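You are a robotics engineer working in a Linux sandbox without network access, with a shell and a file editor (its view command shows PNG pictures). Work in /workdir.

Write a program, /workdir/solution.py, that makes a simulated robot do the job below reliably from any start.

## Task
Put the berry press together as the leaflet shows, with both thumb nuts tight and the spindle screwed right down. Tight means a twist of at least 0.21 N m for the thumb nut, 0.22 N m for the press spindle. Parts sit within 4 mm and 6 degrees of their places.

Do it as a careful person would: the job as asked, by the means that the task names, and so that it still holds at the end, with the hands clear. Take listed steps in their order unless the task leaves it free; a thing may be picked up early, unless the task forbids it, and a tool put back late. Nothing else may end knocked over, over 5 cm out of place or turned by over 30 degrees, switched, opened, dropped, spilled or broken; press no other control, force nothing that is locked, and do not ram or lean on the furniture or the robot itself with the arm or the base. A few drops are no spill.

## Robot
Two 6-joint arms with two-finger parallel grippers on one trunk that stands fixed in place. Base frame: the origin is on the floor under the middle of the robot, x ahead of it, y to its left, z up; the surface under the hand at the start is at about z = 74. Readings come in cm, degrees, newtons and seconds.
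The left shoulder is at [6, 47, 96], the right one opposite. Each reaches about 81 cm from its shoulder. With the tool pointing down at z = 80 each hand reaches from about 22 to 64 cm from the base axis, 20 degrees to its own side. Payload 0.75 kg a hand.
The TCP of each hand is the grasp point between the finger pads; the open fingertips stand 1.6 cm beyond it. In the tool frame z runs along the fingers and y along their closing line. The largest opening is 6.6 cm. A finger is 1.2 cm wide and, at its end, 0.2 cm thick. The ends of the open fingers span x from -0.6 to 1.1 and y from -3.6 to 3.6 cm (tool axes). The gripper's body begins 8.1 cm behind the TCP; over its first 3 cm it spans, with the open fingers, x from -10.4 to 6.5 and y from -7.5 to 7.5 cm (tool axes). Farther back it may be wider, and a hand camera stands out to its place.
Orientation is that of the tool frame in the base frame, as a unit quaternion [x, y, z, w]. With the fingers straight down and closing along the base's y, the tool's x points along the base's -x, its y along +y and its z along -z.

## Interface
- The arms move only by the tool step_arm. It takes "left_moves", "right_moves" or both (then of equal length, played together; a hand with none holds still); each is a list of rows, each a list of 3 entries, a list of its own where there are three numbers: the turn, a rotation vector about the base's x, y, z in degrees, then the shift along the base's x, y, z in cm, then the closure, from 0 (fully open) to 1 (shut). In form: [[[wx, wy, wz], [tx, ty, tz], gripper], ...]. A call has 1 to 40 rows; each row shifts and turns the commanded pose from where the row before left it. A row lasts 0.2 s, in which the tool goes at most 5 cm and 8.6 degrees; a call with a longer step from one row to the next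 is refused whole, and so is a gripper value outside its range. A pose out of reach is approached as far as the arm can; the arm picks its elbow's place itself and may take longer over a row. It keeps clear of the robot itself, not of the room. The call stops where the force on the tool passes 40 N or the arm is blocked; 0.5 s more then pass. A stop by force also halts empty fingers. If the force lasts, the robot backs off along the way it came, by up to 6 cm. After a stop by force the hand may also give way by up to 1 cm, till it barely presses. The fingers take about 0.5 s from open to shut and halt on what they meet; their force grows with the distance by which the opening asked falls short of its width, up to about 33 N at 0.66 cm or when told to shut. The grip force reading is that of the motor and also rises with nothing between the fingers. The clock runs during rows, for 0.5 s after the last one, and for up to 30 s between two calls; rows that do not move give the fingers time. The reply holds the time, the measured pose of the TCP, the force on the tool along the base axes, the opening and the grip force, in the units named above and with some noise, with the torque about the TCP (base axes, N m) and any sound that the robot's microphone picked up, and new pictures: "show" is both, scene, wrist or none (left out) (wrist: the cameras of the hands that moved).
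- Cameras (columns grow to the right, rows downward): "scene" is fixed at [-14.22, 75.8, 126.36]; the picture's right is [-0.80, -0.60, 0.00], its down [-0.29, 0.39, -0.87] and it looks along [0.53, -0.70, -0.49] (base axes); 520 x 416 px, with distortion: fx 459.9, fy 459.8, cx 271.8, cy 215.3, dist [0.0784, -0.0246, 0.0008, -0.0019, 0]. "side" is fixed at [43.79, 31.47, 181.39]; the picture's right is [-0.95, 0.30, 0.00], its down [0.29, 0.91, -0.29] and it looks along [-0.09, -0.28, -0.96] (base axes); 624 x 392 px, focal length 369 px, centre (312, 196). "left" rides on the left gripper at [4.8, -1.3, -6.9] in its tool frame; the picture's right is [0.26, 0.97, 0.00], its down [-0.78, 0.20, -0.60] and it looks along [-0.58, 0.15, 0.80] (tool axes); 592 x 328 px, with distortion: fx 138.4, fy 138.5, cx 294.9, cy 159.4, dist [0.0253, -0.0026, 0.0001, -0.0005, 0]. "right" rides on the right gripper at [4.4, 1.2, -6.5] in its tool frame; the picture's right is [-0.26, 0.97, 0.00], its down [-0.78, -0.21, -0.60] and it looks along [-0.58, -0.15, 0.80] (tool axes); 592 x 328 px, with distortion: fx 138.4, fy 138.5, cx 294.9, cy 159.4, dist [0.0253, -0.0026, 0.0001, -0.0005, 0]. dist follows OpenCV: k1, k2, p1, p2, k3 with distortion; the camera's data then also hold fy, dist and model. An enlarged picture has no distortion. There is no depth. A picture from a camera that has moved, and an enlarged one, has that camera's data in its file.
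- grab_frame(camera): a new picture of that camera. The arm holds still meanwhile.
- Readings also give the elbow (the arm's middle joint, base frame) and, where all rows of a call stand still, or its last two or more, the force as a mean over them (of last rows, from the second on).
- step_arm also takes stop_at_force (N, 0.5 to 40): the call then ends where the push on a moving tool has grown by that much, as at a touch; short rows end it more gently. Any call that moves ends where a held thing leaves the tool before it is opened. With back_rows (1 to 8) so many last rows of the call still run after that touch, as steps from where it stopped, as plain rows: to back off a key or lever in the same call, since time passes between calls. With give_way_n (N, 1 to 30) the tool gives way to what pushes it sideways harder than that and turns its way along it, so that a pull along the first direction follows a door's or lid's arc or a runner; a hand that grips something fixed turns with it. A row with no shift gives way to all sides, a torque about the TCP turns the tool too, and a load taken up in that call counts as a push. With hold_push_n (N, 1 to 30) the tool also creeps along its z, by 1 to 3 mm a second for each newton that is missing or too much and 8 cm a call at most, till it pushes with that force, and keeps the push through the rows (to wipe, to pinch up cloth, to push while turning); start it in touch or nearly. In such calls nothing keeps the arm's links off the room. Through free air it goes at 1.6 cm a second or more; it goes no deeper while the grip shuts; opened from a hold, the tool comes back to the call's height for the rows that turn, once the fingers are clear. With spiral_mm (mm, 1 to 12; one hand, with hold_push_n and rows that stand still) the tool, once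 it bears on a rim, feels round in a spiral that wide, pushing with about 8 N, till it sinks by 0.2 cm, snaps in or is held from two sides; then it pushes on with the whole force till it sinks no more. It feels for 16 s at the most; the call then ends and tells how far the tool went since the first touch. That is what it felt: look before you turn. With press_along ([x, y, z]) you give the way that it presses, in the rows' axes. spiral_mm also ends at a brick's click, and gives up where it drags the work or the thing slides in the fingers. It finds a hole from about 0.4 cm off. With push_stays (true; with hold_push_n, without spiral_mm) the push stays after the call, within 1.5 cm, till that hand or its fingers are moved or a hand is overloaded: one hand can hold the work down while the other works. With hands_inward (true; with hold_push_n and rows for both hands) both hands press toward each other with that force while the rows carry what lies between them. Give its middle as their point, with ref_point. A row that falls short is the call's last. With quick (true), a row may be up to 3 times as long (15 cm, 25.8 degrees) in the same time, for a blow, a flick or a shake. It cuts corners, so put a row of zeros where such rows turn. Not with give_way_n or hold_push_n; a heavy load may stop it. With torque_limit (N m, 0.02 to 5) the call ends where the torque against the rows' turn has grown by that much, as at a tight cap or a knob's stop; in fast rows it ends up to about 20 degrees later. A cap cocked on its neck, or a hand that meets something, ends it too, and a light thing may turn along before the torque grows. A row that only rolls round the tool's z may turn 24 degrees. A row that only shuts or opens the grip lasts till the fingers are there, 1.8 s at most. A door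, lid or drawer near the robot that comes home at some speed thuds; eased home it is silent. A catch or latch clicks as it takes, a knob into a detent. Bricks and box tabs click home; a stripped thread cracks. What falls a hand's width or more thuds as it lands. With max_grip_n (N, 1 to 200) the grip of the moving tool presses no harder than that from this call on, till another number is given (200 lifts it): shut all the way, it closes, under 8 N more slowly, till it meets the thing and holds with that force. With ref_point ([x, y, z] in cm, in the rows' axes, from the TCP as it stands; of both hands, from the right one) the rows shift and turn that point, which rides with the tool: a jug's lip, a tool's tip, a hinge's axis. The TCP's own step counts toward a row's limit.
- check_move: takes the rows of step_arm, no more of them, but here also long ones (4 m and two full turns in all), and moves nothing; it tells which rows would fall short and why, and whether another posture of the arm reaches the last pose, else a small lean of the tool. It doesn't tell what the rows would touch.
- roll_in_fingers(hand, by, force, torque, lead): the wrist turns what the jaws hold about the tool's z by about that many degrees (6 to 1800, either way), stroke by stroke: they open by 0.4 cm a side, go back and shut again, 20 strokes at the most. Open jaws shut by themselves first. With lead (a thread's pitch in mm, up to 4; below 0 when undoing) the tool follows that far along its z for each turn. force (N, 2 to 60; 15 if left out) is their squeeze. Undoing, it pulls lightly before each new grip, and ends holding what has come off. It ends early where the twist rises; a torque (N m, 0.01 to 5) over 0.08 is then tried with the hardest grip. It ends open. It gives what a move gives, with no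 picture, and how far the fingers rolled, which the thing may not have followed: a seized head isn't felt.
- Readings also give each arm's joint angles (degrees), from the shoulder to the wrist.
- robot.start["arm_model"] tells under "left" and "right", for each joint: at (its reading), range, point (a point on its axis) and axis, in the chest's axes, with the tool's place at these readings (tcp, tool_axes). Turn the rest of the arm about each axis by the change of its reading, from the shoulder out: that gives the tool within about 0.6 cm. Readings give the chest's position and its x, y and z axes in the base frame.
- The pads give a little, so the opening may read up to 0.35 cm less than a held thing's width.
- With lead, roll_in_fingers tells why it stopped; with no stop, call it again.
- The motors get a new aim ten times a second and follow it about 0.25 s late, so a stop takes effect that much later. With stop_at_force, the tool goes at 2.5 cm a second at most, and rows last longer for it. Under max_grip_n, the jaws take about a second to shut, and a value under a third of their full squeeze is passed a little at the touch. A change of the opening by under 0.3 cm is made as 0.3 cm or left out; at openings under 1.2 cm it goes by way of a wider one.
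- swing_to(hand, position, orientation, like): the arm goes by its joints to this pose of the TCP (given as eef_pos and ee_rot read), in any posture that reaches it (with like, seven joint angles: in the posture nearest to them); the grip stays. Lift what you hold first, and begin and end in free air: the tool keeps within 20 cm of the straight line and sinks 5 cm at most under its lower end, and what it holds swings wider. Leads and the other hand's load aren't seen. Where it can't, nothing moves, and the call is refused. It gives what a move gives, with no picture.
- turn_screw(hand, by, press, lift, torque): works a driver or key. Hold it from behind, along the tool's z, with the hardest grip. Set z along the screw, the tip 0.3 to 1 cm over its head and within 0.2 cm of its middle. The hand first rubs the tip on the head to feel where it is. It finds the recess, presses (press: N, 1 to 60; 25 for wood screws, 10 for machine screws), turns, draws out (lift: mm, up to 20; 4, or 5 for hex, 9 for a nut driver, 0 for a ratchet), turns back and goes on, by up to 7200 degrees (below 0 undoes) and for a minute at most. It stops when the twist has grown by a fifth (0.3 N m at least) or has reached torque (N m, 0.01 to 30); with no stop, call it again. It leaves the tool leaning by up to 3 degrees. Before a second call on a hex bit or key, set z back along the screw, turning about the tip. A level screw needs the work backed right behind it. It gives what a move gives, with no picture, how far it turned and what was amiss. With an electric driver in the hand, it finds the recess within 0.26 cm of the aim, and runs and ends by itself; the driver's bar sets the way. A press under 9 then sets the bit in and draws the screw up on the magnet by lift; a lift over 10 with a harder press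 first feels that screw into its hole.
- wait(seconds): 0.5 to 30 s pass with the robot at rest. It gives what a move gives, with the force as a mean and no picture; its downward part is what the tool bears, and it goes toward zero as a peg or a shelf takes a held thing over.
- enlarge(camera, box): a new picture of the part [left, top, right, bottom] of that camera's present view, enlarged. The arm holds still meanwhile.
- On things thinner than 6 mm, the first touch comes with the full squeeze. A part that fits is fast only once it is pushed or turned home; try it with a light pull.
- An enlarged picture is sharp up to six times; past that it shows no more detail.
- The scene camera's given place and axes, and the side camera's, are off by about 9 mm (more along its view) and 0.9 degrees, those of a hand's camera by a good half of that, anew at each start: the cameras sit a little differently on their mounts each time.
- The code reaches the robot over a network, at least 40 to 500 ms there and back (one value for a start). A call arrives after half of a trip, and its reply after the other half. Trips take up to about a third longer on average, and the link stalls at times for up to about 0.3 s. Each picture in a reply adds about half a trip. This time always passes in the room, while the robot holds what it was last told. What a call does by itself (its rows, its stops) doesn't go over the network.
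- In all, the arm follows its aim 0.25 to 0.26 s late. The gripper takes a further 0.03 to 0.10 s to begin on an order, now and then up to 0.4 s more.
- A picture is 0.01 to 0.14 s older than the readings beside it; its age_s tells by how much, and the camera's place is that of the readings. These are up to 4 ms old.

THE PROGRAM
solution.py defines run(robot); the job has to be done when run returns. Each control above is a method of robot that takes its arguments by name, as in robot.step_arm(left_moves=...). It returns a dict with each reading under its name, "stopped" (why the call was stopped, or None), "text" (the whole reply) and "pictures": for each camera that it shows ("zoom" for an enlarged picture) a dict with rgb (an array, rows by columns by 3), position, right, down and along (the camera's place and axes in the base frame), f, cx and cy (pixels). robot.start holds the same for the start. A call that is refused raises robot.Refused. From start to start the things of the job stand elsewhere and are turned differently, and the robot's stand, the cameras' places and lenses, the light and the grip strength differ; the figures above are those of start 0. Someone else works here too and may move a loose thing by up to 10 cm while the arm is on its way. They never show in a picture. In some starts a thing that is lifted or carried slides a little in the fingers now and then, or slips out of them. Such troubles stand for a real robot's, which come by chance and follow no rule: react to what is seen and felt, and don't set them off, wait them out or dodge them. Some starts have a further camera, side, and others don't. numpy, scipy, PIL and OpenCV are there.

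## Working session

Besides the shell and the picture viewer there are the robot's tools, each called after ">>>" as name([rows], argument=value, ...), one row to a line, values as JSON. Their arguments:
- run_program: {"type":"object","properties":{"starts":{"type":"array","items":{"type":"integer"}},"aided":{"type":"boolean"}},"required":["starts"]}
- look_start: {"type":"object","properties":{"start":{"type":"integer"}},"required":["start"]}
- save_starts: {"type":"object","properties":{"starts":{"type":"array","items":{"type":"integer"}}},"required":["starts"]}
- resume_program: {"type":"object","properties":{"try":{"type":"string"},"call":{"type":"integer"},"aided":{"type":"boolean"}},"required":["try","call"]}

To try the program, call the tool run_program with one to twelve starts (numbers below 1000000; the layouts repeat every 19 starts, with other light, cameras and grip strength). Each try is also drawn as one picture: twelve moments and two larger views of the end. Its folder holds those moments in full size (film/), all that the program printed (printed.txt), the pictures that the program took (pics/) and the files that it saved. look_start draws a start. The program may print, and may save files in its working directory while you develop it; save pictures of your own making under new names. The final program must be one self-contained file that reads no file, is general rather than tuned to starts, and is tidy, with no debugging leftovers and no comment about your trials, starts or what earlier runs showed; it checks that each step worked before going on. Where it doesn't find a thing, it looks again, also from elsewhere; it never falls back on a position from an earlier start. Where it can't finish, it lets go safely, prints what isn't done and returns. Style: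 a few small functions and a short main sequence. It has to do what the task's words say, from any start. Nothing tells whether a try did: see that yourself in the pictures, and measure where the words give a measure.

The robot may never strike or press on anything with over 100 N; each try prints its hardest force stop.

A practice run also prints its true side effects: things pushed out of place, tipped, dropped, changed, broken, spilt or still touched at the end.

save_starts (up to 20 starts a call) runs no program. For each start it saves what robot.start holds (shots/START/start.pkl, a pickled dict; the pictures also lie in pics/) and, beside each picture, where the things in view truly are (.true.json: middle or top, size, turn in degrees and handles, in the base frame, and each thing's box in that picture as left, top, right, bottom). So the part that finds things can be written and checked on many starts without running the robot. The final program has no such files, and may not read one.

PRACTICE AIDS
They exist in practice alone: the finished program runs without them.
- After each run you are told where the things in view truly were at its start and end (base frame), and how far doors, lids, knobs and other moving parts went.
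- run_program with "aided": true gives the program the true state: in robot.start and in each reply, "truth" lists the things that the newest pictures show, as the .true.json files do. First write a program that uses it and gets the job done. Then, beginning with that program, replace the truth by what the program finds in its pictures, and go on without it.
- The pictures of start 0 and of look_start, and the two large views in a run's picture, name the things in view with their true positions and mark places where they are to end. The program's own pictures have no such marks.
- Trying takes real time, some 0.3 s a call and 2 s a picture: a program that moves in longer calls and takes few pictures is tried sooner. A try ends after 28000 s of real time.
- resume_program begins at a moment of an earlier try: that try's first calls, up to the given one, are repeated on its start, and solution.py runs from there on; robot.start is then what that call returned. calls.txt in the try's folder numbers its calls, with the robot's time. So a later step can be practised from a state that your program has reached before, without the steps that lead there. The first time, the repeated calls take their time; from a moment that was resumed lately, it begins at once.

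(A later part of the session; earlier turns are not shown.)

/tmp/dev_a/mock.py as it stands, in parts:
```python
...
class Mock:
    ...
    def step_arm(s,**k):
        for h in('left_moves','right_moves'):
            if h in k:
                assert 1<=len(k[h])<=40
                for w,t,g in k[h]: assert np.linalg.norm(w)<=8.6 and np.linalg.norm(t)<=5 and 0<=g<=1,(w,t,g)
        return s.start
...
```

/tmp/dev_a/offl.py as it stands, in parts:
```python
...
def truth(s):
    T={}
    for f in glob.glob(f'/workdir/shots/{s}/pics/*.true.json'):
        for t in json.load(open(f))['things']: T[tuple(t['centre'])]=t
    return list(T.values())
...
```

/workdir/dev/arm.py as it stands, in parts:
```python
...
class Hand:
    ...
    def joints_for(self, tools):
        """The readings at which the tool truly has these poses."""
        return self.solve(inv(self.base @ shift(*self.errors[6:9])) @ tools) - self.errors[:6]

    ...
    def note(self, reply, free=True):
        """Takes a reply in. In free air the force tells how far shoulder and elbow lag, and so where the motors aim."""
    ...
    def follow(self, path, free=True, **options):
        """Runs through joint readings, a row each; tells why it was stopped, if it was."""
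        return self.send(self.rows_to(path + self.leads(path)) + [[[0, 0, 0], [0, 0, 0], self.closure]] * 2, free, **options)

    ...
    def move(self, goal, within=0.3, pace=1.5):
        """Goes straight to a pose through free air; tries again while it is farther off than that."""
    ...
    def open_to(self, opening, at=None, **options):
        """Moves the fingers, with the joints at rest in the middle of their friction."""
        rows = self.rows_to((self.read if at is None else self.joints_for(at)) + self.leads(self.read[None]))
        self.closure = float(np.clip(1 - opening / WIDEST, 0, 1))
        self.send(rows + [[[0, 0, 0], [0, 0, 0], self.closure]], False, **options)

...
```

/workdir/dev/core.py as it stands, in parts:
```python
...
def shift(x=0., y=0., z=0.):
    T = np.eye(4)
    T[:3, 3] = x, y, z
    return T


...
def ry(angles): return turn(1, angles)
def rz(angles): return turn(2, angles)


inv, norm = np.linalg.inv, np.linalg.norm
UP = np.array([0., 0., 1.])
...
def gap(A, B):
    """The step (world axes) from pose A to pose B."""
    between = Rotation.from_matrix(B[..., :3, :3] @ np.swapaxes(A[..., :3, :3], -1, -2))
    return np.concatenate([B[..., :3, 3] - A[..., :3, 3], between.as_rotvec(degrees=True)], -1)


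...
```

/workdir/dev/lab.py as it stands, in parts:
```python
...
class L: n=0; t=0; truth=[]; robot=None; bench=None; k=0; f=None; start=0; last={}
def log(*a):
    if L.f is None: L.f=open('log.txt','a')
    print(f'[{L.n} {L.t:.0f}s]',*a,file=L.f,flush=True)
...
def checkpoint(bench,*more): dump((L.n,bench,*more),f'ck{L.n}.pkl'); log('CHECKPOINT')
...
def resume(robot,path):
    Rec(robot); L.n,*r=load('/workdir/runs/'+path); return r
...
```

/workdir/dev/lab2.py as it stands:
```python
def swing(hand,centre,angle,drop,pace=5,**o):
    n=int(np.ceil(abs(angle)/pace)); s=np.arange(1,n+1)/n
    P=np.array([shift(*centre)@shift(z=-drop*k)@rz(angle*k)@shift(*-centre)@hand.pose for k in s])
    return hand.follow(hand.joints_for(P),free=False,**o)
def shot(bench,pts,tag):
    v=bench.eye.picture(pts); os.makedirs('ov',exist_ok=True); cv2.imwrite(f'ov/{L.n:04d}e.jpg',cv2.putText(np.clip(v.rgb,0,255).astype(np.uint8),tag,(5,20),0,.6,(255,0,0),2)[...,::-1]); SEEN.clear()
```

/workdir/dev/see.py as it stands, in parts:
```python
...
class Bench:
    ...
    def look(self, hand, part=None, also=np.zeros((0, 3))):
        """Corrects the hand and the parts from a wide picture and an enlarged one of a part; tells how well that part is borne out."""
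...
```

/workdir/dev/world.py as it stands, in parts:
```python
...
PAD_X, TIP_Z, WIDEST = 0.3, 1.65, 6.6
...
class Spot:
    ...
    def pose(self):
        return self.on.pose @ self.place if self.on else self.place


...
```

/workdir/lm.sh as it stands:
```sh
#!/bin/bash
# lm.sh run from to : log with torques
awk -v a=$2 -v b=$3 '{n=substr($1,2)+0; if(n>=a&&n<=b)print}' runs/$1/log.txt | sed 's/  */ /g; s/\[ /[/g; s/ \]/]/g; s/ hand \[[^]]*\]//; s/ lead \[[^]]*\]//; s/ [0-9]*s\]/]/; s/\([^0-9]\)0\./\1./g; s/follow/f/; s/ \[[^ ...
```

```bash
cd /workdir; ./lm.sh 023_start15 0 600 | sed 's/\(miss \[[^ ]* [^ ]* [^ ]*\) [^ ]* [^ ]*/\1/; s/nut at.*true-est//' | grep -vE ' open | f 15 |CHECK'
```

```text
[387] f 16 miss [-.04 -. -.04 -.4] F [15.2 11.2 .3] M [.05 .52 .01]
[391] f 16 miss [-.04 .02 .01 -.2] F [14.1 10.7 -.5] M [-.11 .55 .01]
[395] f 16 miss [-.18 -.33 .1 -.02] F [8. 3.9 .4] M [-.09 .7 .06]
[399] look r b.72 q.85  [-.01 .06 -.09] tilt 0 yaw -22.0 base [-.07 -.35 -2.68]
[399] OFF [-.02 -.02 -.91]
[402] f 16 miss [-.1 .01 -.1 -.13] F [15.2 11.4 -.6] M [.02 .53 .]
[406] f 16 miss [-.25 -.66 .13 .8] F [3.4 -1.4 2.7] M [-.11 .36 .14]
[410] f 16 miss [-.26 -.39 -.1 -.04] F [8. 4.3 -.1] M [-.02 .52 .07]
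[414] look r b.66 q.86  [.02 .06 -.07] tilt 0 yaw -12.0 base [-.1 -.58 -4.66]
[414] OFF [-.02 -.02 -1.03]
[417] f 16 miss [.01 .16 .15 -.29] F [14. 10.4 .] M [-.01 .47 .02]
[421] f 16 miss [-.02 -.12 .07 -.21] F [13.3 10. .1] M [-.21 .63 .06]
[425] f 16 miss [-.09 -.05 .01 -.37] F [11. 7. -.] M [-.05 .62 .06]
[429] look r b.74 q.88  [-.04 .12 -.03] tilt 0 yaw -9.0 base [-.13 -.72 -5.44]
[429] OFF [-.01 -.04 -1.17]
[432] f 16 miss [.02 .03 .01 -.34] F [13.8 9.9 .1] M [-.19 .58 .08]
[436] f 16 miss [.02 -.01 -.03 -.43] F [12.4 8.9 -.1] M [-.05 .76 -.01]
[440] f 16 miss [.01 -.1 -.02 -.18] F [13.5 9.1 -.2] M [-.02 .64 .04]
[444] look r b.76 q.89  [-.02 .13 -.] tilt 0 yaw -5.0 base [-.19 -.91 -5.8]
[444] OFF [-.03 -.07 -1.3]
[447] f 16 miss [-.05 .18 .07 .56] F [14. 11.4 -.3] M [. .34 .02]
[451] f 38 miss [-.11 -.17 .05 .99] F [12.8 8.2 -.9] M [-.21 .2 .2]
[455] look r b.73 q.89  [-.04 .05 -.04] tilt 0 yaw 130.0 base [-.19 -1.06 -6.86]
[455] OFF [-.04 -.05 -1.36]
[458] STOPPED stopped in row 7 (right hand): the torque grew by the amount asked; the commanded pose is now the measured one
[458] f 38 miss [.36 .7 .19 104.56] F [-4.6 -2.2 .1] M [.15 -.16 -.18]
[459] WAIT 14.563465409412013 [.04, -.09, -.16] [-2.1, -1.1, .1]
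[460] WAIT 14.563465409412013 [-.09, -.09, -.09] [-2.1, -1.1, -.1]
[464] look r b.69 q.91  [-.05 .02 -.05] tilt 0 yaw 130.0 base [-.2 -1.06 -6.93]
[464] OFF [-.01 -.03 -1.35]
[467] STOPPED stopped in row 6 (right hand): the torque grew by the amount asked; the commanded pose is now the measured one
[467] f 38 miss [.59 .76 .21 106.53] F [-7. -5.5 .4] M [.31 -.18 -.15]
[468] WAIT 16.53200298204157 [.24, -.2, -.13] [-7.4, -5.8, .7]
[469] WAIT 16.53200298204157 [.22, -.24, -.13] [-5.5, -3.7, -.5]
[473] look r b.70 q.90  [-.05 .03 -.05] tilt 0 yaw 130.0 base [-.22 -1.06 -6.94]
[473] OFF [.01 -.04 -1.35]
[476] STOPPED stopped in row 8 (right hand): the torque grew by the amount asked; the commanded pose is now the measured one
[476] f 38 miss [.44 .62 .39 102.65] F [-6.6 -5.7 -.1] M [-.03 -.2 -.04]
[477] WAIT 12.654602048230911 [-.01, -.24, -.02] [-6.4, -5.0, -.1]
[478] WAIT 12.654602048230911 [.0, -.23, -.01] [-6.2, -4.0, -.5]
[482] look r b.65 q.92  [-.04 .03 -.05] tilt 0 yaw 130.0 base [-.23 -1.06 -6.99]
[482] OFF [.02 -.04 -1.35]
[485] f 38 miss [-.47 1.04 .21 1.5] F [14.7 16.5 -2.8] M [. .32 .08]
[489] look r b.48 q.81  [-.04 .01 -.05] tilt 0 yaw 124.0 base [-.13 -1.75 -11.7]
[489] OFF [.01 -.04 -1.36]
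[492] f 38 miss [-.35 .3 .07 2.52] F [12.6 10.1 .3] M [-.01 .46 .48]
[496] look r b.60 q.90  [-.07 .05 -.04] tilt 0 yaw 31.0 base [-.06 -2.08 -14.51]
[496] OFF [-.01 -.05 -1.36]
[499] STOPPED stopped in row 21 (right hand): the held thing left the tool; the commanded pose is now the measured one
[499] f 38 miss [-.86 1.09 .52 58.43] F [-2.4 -1.6 .6] M [.1 -.2 -.09]
[500] WAIT -31.5636956780583 [.05, -.06, -.07] [-1.8, -.9, -.1]
[501] WAIT -31.5636956780583 [.06, -.08, -.04] [-2.9, -.9, -.8]
[505] look r b.43 q.15  [.64 -.07 .11] tilt 0 yaw 34.0 base [.26 -2.08 -11.23]
[505] OFF [-.68 .05 -1.51]
[508] f 38 miss [-.64 1.04 .22 2.18] F [16. 14.3 -.5] M [. .34 .16]
[509] WAIT -87.82313437452379 [.0, .28, .08] [15.4, 13.9, -1.9]
[510] WAIT -87.82313437452379 [.06, .23, .06] [13.7, 14.2, -1.9]
[514] look r b.47 q.66  [-.02 -. -.05] tilt 0 yaw -8.0 base [.38 -2.81 -16.24]
[514] OFF [.05 -.04 -1.35]
[517] STOPPED stopped in row 20 (right hand): the held thing left the tool; the commanded pose is now the measured one
[517] f 38 miss [-.33 1.33 .56 63.22] F [.5 1.2 2.] M [.01 -.07 -.01]
[518] WAIT -26.771493177992443 [-.02, -.03, -.05] [1.2, .6, 1.4]
[519] WAIT -26.771493177992443 [-.02, -.01, -.05] [.6, .4, .0]
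[521] localize q.36 [-.24 .05 -.06 -.22 -.36 .24]
[523] look r b.36 q.20  [.54 -.06 -.09] tilt 0 yaw -1.0 base [.73 -2.69 -14.26]
[523] OFF [-.08 -.01 -1.3]
```

```bash
cd /workdir; grep -c SOUND runs/023_start15/log.txt; cat > dev/e5.py <<'E'
@guarded
def run(robot):
    bench,hop,rel,at=resume(robot,'023_start15/ck444.pkl'); hand=hop.hand; spot=hop.spot; part=min(bench.parts,key=lambda p:norm(p.middle-spot.pose[:3,3]))
    def off(): return part.pose[:3,3]-spot.pose[:3,3]-spot.rise*UP
    def yaw():
        L.robot.grab_frame(camera='right'); T=L.truth['things'] if isinstance(L.truth,dict) else L.truth
        return [t['yaw'] for t in T if t['name'] in ('thumb nut','press beam') and t['centre'][2]>85]
    rel=shift(z=1.05)@ry(180)@shift(-PAD_X,0,-1.0)
    def G(a): return shift(*spot.pose[:2,3],part.pose[2,3])@rz(a)@rel
    A=np.arange(-180,180,5); tw=hand.joints_for(G(A))[:,5]; a0=A[np.abs(tw+120).argmin()]; log('a0',a0,tw[:3])
    hand.move(shift(z=2)@hand.pose); hand.move(shift(z=2)@G(a0)); bench.look(hand,part); hand.move(G(a0),.08)
    hand.open_to(0,G(a0)); hand.follow(hand.joints_for(G(a0-np.arange(8,185,8))),free=False); hand.open_to(3.7)
    hand.follow(hand.joints_for(G(a0-np.arange(176,-1,-8)))); bench.look(hand,part); hand.move(G(a0),.08); hand.open_to(0,G(a0)); checkpoint(bench,hop,rel,a0)
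    log('Y',yaw()); q=hand.read.copy(); print(L.truth if not isinstance(L.truth,(list,dict)) else list(L.truth)[:3] if isinstance(L.truth,dict) else L.truth[0].keys())
    for a in range(5,130,5):
        r=L.robot.step_arm(right_moves=[[[0,0,-2.5],[0,0,0],1]]*2+[[[0,0,0],[0,0,0],1]]*2); hand.note(r,False)
        log('T',a,f'{hand.read[5]-q[5]:.1f}',hand.torque,yaw(),r['right_finger_gap'],gap(G(a0-a),hand.pose)[:3])
E
./build.sh core.py world.py arm.py plan.py see.py act.py lab.py lab2.py e5.py && python solution.py
```

```text
0
```

>>> resume_program(try="023_start15", call=444, aided=true)

```text
start 15: the program ran to its end; ended at 895 s after 73 calls; force stops 0; side effects: press nut1 is still touched; picture: runs/024_start15/film.png
truly, at the start (base frame, cm): oak stave middle [32.5, 9.0, 79.3], turned -90.0 degrees; oak stave middle [32.5, 14.5, 79.3], turned -90.0 degrees; oak stave middle [32.5, 20.0, 79.3], turned -90.0 degrees; oak stave middle [32.5, 25.5, 79.3], turned -90.0 degrees; oak stave middle [39.5, 9.0, 79.3], turned -90.0 degrees; oak stave middle [39.5, 14.5, 79.3], turned -90.0 degrees; oak stave middle [39.5, 20.0, 79.3], turned -90.0 degrees; oak stave middle [39.5, 25.5, 79.3], turned -90.0 degrees; basket hoop middle [35.5, -28.5, 76.0], turned -90.0 degrees; press ram middle [36.1, -45.2, 79.9], turned -173.0 degrees; press beam middle [23.9, 22.3, 76.2], turned 113.0 degrees; hollow post middle [47.5, 12.0, 80.7], turned -90.0 degrees; hollow post middle [47.5, 20.0, 80.7], turned -90.0 degrees; thumb nut middle [21.7, -28.6, 76.0], turned -172.0 degrees; thumb nut middle [23.3, -42.5, 76.0], turned -112.0 degrees; press spindle middle [51.5, -41.6, 76.3], turned -145.0 degrees
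truly, at the end (base frame, cm): oak stave middle [32.4, 8.9, 79.3], turned -90.0 degrees; oak stave middle [32.4, 14.4, 79.3], turned -90.0 degrees; oak stave middle [32.4, 19.9, 79.3], turned -90.0 degrees; oak stave middle [32.4, 25.4, 79.3], turned -90.0 degrees; oak stave middle [39.4, 8.9, 79.3], turned -90.0 degrees; oak stave middle [39.4, 14.4, 79.3], turned -90.0 degrees; oak stave middle [39.4, 19.9, 79.3], turned -90.0 degrees; oak stave middle [39.4, 25.4, 79.3], turned -90.0 degrees; basket hoop middle [35.4, -28.6, 76.0], turned -90.0 degrees; press ram middle [36.0, -45.3, 79.9], turned -173.0 degrees; press beam middle [39.5, -9.2, 89.2], turned 81.0 degrees; hollow post middle [38.2, -17.8, 82.7], turned 179.0 degrees; hollow post middle [40.8, -0.8, 82.7], turned 177.0 degrees; thumb nut middle [38.2, -17.8, 91.0], turned -163.0 degrees; thumb nut middle [23.2, -42.6, 76.0], turned -112.0 degrees; press spindle middle [51.3, -41.8, 76.3], turned -146.0 degrees
dict_keys(['name', 'centre', 'size', 'yaw', 'tilt', 'foot_top_z'])
```

```bash
cd /workdir; ./lm.sh 024_start15 0 600 | sed 's/\(miss \[[^ ]* [^ ]* [^ ]*\) [^ ]* [^ ]*/\1/; s/nut at.*true-est//' | grep -vE ' open | f 1 |CHECK'
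```

```text
[444] a0 165 [-136.05 -141.08 -146.11]
[445] f 2 miss [-.14 .01 .4 .67] F [.1 -.3 -5.] M [.21 -.2 -.04]
[446] f 27 miss [-.24 -.16 -.16 60.99] F [-2.3 -3.3 -.7] M [.06 .02 -.05]
[447] f 16 miss [-.19 -.28 -.1 60.72] F [-7. -6.1 -.6] M [.13 -.23 .06]
[448] f 16 miss [-.11 -.24 -.07 60.35] F [-2. .2 1.1] M [-.24 .18 .03]
[451] look r b.68 q.78  [-.01 .12 -.] tilt 0 yaw -6.0 base [-.19 -.92 -5.77]
[452] f 16 miss [-.16 .02 .2 167.46] F [-6.3 -5.3 -.4] M [.13 -.21 .03]
[454] f 42 miss [-.03 -.29 .15 60.74] F [4. 3.8 -2.8] M [.12 -.23 .05]
[455] f 16 miss [-.02 -.29 .17 60.59] F [4.1 3.2 -3.3] M [.1 -.24 .03]
[457] f 23 miss [.13 .46 .5 -114.19] F [10.5 12.1 4.7] M [-.37 .02 .09]
[459] f 23 miss [.2 -.73 -.32 -1.52] F [10.7 10. -3.9] M [.18 -.26 -.01]
[462] look r b.69 q.78  [-.08 .04 -.1] tilt 0 yaw -39.0 base [-.21 -.95 -6.26]
[467] Y [83.0, -38.0]
[469] T 5 4.6 [.21 -.15 .15] [83.0, -42.0] 2.59 [-.15 .01 -.11]
[471] T 10 9.9 [.48 -.16 .1] [83.0, -47.0] 2.6 [-.15 .03 -.1]
[473] T 15 15.1 [.51 -.24 .05] [83.0, -52.0] 2.6 [-.14 .06 -.09]
[475] T 20 19.4 [.32 -.5 .13] [83.0, -56.0] 2.6 [-.13 .09 -.08]
[477] T 25 24.9 [.55 -.28 .05] [83.0, -62.0] 2.6 [-.14 .14 -.08]
[479] T 30 29.6 [.51 -.41 .13] [83.0, -66.0] 2.6 [-.12 .16 -.06]
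[481] T 35 34.3 [.59 -.41 .13] [83.0, -71.0] 2.6 [-.08 .16 -.06]
[483] T 40 39.2 [.59 -.42 .13] [83.0, -76.0] 2.6 [-.08 .17 -.05]
[485] T 45 43.9 [.3 -.55 .2] [83.0, -81.0] 2.6 [-.08 .18 -.05]
[487] T 50 49.2 [.57 -.55 .13] [83.0, -86.0] 2.6 [-.12 .17 -.05]
[489] T 55 54.1 [.55 -.52 .09] [83.0, -92.0] 2.6 [-.13 .16 -.05]
[491] T 60 58.6 [.24 -.54 .13] [82.0, -96.0] 2.62 [-.15 .16 -.04]
[493] T 65 63.5 [.49 -.6 .11] [82.0, -101.0] 2.62 [-.18 .14 -.03]
[495] T 70 68.1 [.27 -.76 .16] [82.0, -106.0] 2.62 [-.17 .12 -.02]
[497] T 75 72.8 [.24 -.78 .14] [82.0, -111.0] 2.63 [-.17 .12 -.02]
[499] T 80 77.7 [.05 -.46 .16] [82.0, -116.0] 2.63 [-.15 .11 -.02]
[501] T 85 82.5 [.35 -.7 .09] [82.0, -122.0] 2.63 [-.14 .06 -.02]
[503] T 90 87.3 [.19 -.86 .14] [82.0, -127.0] 2.63 [-.14 .04 -.01]
[505] T 95 92.3 [.01 -.47 .11] [81.0, -132.0] 2.63 [-.12 .04 -.01]
[507] T 100 97.0 [.1 -.81 .14] [81.0, -137.0] 2.65 [-.09 .03 .]
[509] T 105 101.7 [-.02 -.44 .07] [81.0, -142.0] 2.65 [-.07 -. -.01]
[511] T 110 106.4 [-.15 -.29 .11] [81.0, -147.0] 2.65 [-.06 -.03 -.]
[513] T 115 111.1 [-.02 -.35 .09] [81.0, -152.0] 2.65 [-.05 -.07 .01]
[515] T 120 115.8 [-.38 -.39 .08] [81.0, -158.0] 2.65 [-.03 -.09 .]
[517] T 125 120.7 [-.22 -.42 .12] [81.0, -163.0] 2.65 [-.01 -.12 .]
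```

```bash
cd /workdir; cat > dev/e5.py <<'E'
@guarded
def run(robot):
    bench,hop,rel,a0=resume(robot,'024_start15/ck466.pkl'); L.n=517; hand=hop.hand; spot=hop.spot
    def yaw():
        L.robot.grab_frame(camera='right'); T=L.truth['things'] if isinstance(L.truth,dict) else L.truth
        return [t['yaw'] for t in T if t['name'] in ('thumb nut','press beam') and t['centre'][2]>85]
    r=L.robot.step_arm(right_moves=[[[0,0,-5],[0,0,0],1]]*9+[[[0,0,0],[0,0,0],1]]*2); hand.note(r,False)
    log('Y',yaw()); q=hand.read.copy(); P=hand.pose
    for a in range(4,100,4):
        r=L.robot.step_arm(right_moves=[[[0,0,-2],[0,0,0],1]]*2+[[[0,0,0],[0,0,0],1]]*2); hand.note(r,False)
        log('T',a,f'{gap(P,hand.pose)[5]:.1f}',hand.torque[2],yaw(),r['right_finger_gap'],gap(P,hand.pose)[:3])
E
ls runs/024_start15/*.pkl; ./build.sh core.py world.py arm.py plan.py see.py act.py lab.py lab2.py e5.py && python solution.py
```

```text
runs/024_start15/ck466.pkl
```

>>> resume_program(try="024_start15", call=517, aided=true)

```text
start 15: the program ran to its end; ended at 952 s after 50 calls; force stops 0; side effects: press beam is still touched; press nut1 is still touched; picture: runs/025_start15/film.png
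truly, at the start (base frame, cm): oak stave middle [32.5, 9.0, 79.3], turned -90.0 degrees; oak stave middle [32.5, 14.5, 79.3], turned -90.0 degrees; oak stave middle [32.5, 20.0, 79.3], turned -90.0 degrees; oak stave middle [32.5, 25.5, 79.3], turned -90.0 degrees; oak stave middle [39.5, 9.0, 79.3], turned -90.0 degrees; oak stave middle [39.5, 14.5, 79.3], turned -90.0 degrees; oak stave middle [39.5, 20.0, 79.3], turned -90.0 degrees; oak stave middle [39.5, 25.5, 79.3], turned -90.0 degrees; basket hoop middle [35.5, -28.5, 76.0], turned -90.0 degrees; press ram middle [36.1, -45.2, 79.9], turned -173.0 degrees; press beam middle [23.9, 22.3, 76.2], turned 113.0 degrees; hollow post middle [47.5, 12.0, 80.7], turned -90.0 degrees; hollow post middle [47.5, 20.0, 80.7], turned -90.0 degrees; thumb nut middle [21.7, -28.6, 76.0], turned -172.0 degrees; thumb nut middle [23.3, -42.5, 76.0], turned -112.0 degrees; press spindle middle [51.5, -41.6, 76.3], turned -145.0 degrees
truly, at the end (base frame, cm): oak stave middle [32.4, 9.0, 79.3], turned -90.0 degrees; oak stave middle [32.4, 14.5, 79.3], turned -90.0 degrees; oak stave middle [32.4, 20.0, 79.3], turned -90.0 degrees; oak stave middle [32.4, 25.5, 79.3], turned -90.0 degrees; oak stave middle [39.4, 9.0, 79.3], turned -90.0 degrees; oak stave middle [39.4, 14.5, 79.3], turned -90.0 degrees; oak stave middle [39.4, 20.0, 79.3], turned -90.0 degrees; oak stave middle [39.4, 25.5, 79.3], turned -90.0 degrees; basket hoop middle [35.4, -28.5, 76.0], turned -90.0 degrees; press ram middle [36.0, -45.2, 79.9], turned -173.0 degrees; press beam middle [39.8, -8.2, 89.2], turned 81.0 degrees; hollow post middle [38.5, -16.7, 82.7], turned 179.0 degrees; hollow post middle [41.0, 0.3, 82.7], turned 177.0 degrees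; thumb nut middle [38.5, -16.7, 91.0], turned 132.0 degrees; thumb nut middle [23.2, -42.5, 76.0], turned -112.0 degrees; press spindle middle [51.3, -41.7, 76.3], turned -146.0 degrees
```

```bash
cd /workdir; ./lm.sh 025_start15 0 700
```

```text
[519] Y [81.0, 153.0]
[521] T 4 -3.9 .28 [81.0, 149.0] 2.6 [-. -.05 -.01]
[523] T 8 -7.7 .36 [81.0, 146.0] 2.6 [-.03 -.08 -.03]
[525] T 12 -11.4 .34 [81.0, 142.0] 2.6 [-.04 -.12 -.04]
[527] T 16 -14.4 .51 [81.0, 140.0] 2.6 [-.01 -.15 -.04]
[529] T 20 -17.8 .62 [81.0, 137.0] 2.6 [-.01 -.19 -.05]
[531] T 24 -21.3 .62 [81.0, 135.0] 2.6 [-.02 -.25 -.06]
[533] T 28 -25.5 .7 [81.0, 133.0] 2.63 [.01 -.29 -.09]
[535] T 32 -29.7 .54 [81.0, 132.0] 2.66 [.04 -.4 -.06]
[537] T 36 -34.3 .53 [81.0, 132.0] 2.69 [.07 -.47 -.09]
[539] T 40 -38.9 .49 [81.0, 131.0] 2.72 [.12 -.6 -.08]
[541] T 44 -44.9 .13 [81.0, 131.0] 2.63 [.14 -.78 -.11]
[543] T 48 -48.2 .27 [81.0, 131.0] 2.56 [.11 -.9 -.1]
[545] T 52 -51.7 .37 [81.0, 131.0] 2.51 [.1 -.99 -.12]
[547] T 56 -55.3 .39 [81.0, 131.0] 2.46 [.1 -1.11 -.11]
[549] T 60 -58.9 .58 [81.0, 131.0] 2.42 [.07 -1.22 -.12]
[551] T 64 -63.0 .14 [81.0, 132.0] 2.11 [.22 -1.47 -.13]
[552] STOPPED stopped in row 1 (right hand): the held thing left the tool; the commanded pose is now the measured one
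[553] T 68 -66.5 -.02 [81.0, 132.0] .0 [.5 -1.18 -.1]
[555] T 72 -70.1 .05 [81.0, 132.0] .0 [.51 -1.18 -.1]
[557] T 76 -74.0 .06 [81.0, 132.0] .0 [.63 -1.16 -.18]
[559] T 80 -77.7 .04 [81.0, 132.0] .0 [.62 -1.19 -.19]
[561] T 84 -82.4 .06 [81.0, 132.0] .0 [.67 -1.25 -.38]
[563] T 88 -86.1 .03 [81.0, 132.0] .0 [.64 -1.28 -.38]
[565] T 92 -89.9 .0 [81.0, 132.0] .0 [.62 -1.3 -.38]
[567] T 96 -93.8 .01 [81.0, 132.0] .0 [.6 -1.3 -.38]
```

```bash
cd /workdir; cat > dev/e5.py <<'E'
@guarded
def run(robot):
    bench,hop,rel,a0=resume(robot,'024_start15/ck466.pkl'); L.n=517; hand=hop.hand; spot=hop.spot
    def yaw():
        L.robot.grab_frame(camera='right'); T=L.truth['things'] if isinstance(L.truth,dict) else L.truth
        return [t['yaw'] for t in T if t['name'] in ('thumb nut','press beam') and t['centre'][2]>85]
    hand.note(L.robot.wait(seconds=.5),False); P=hand.pose; q=hand.read.copy()
    def go(a,step,**o):
        A=np.arange(gap(P,hand.pose)[5],a,step)+step
        return hand.follow(hand.joints_for(np.array([shift(*P[:3,3])@rz(x)@shift(*-P[:3,3])@P for x in A])),free=False,**o)
    for lim,step in (.15,2.5),(.25,2.5),(.15,5),(.25,5),(.15,8),(.35,2.5):
        s=go(-80,-step,torque_limit=lim); log('T',lim,step,bool(s),f'{gap(P,hand.pose)[5]:.1f}',hand.torque[2],yaw())
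        go(0,8); log('back',yaw())
    r=L.robot.roll_in_fingers(hand='right',by=120,torque=.3,lead=1.5); hand.note(r,False); log([l for l in r['text'].split('\n') if not l.startswith(('left_','right_','chest','t:'))],yaw(),hand.read-q)
E
./build.sh core.py world.py arm.py plan.py see.py act.py lab.py lab2.py e5.py && python solution.py
```

```text
(no output)
```

>>> resume_program(try="024_start15", call=517, aided=true)

```text
start 15: the program ran to its end; ended at 972 s after 27 calls; force stops 0; side effects: press beam is still touched; picture: runs/026_start15/film.png
truly, at the start (base frame, cm): oak stave middle [32.5, 9.0, 79.3], turned -90.0 degrees; oak stave middle [32.5, 14.5, 79.3], turned -90.0 degrees; oak stave middle [32.5, 20.0, 79.3], turned -90.0 degrees; oak stave middle [32.5, 25.5, 79.3], turned -90.0 degrees; oak stave middle [39.5, 9.0, 79.3], turned -90.0 degrees; oak stave middle [39.5, 14.5, 79.3], turned -90.0 degrees; oak stave middle [39.5, 20.0, 79.3], turned -90.0 degrees; oak stave middle [39.5, 25.5, 79.3], turned -90.0 degrees; basket hoop middle [35.5, -28.5, 76.0], turned -90.0 degrees; press ram middle [36.1, -45.2, 79.9], turned -173.0 degrees; press beam middle [23.9, 22.3, 76.2], turned 113.0 degrees; hollow post middle [47.5, 12.0, 80.7], turned -90.0 degrees; hollow post middle [47.5, 20.0, 80.7], turned -90.0 degrees; thumb nut middle [21.7, -28.6, 76.0], turned -172.0 degrees; thumb nut middle [23.3, -42.5, 76.0], turned -112.0 degrees; press spindle middle [51.5, -41.6, 76.3], turned -145.0 degrees
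truly, at the end (base frame, cm): oak stave middle [32.4, 8.9, 79.3], turned -90.0 degrees; oak stave middle [32.4, 14.4, 79.3], turned -90.0 degrees; oak stave middle [32.4, 19.9, 79.3], turned -90.0 degrees; oak stave middle [32.4, 25.4, 79.3], turned -90.0 degrees; oak stave middle [39.4, 8.9, 79.3], turned -90.0 degrees; oak stave middle [39.4, 14.4, 79.3], turned -90.0 degrees; oak stave middle [39.4, 19.9, 79.3], turned -90.0 degrees; oak stave middle [39.4, 25.4, 79.3], turned -90.0 degrees; basket hoop middle [35.4, -28.6, 76.0], turned -90.0 degrees; press ram middle [36.0, -45.3, 79.9], turned -173.0 degrees; press beam middle [39.5, -9.3, 89.2], turned 81.0 degrees; hollow post middle [38.1, -17.8, 82.7], turned 179.0 degrees; hollow post middle [40.8, -0.8, 82.7], turned 177.0 degrees; thumb nut middle [38.2, -17.8, 91.0], turned 146.0 degrees; thumb nut middle [23.2, -42.6, 76.0], turned -112.0 degrees; press spindle middle [51.2, -41.8, 76.3], turned -146.0 degrees
```

```bash
cd /workdir; grep -v follow runs/026_start15/log.txt | cut -c1-500
```

```text
[519 899s] STOPPED stopped in row 8 (right hand): the torque grew by the amount asked; the commanded pose is now the measured one
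[520 899s] T 0.15 2.5 True -53.4 -0.31 [81.0, 145.0]
[522 902s] back [81.0, -159.0]
[523 912s] STOPPED stopped in row 25 (right hand): the torque grew by the amount asked; the commanded pose is now the measured one
[524 912s] T 0.25 2.5 True -50.9 -0.18 [81.0, 147.0]
[526 916s] back [81.0, -156.0]
[527 921s] STOPPED stopped in row 13 (right hand): the torque grew by the amount asked; the commanded pose is now the measured one
[528 921s] T 0.15 5 True -47.8 -0.22 [81.0, 150.0]
[530 924s] back [81.0, -161.0]
[531 931s] STOPPED stopped in row 12 (right hand): the torque grew by the amount asked; the commanded pose is now the measured one
[532 931s] T 0.25 5 True -53.8 -0.12 [81.0, 144.0]
[534 934s] back [81.0, -159.0]
[535 938s] STOPPED stopped in row 7 (right hand): the torque grew by the amount asked; the commanded pose is now the measured one
[536 938s] T 0.15 8 True -45.5 -0.2 [81.0, 152.0]
[538 941s] back [81.0, -159.0]
[539 952s] STOPPED stopped in row 24 (right hand): the torque grew by the amount asked; the commanded pose is now the measured one
[540 952s] T 0.35 2.5 True -52.7 -0.09 [81.0, 146.0]
[542 955s] back [81.0, -159.0]
[543 971s] STOPPED the twist at the wrist rose to the torque asked for
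[544 971s] ['fingers rolled: 74.0', 'strokes: 2', 'stopped: the twist at the wrist rose to the torque asked for'] [81.0, 146.0] [-0.91  0.17  0.19 -0.07  0.84 59.55]
```

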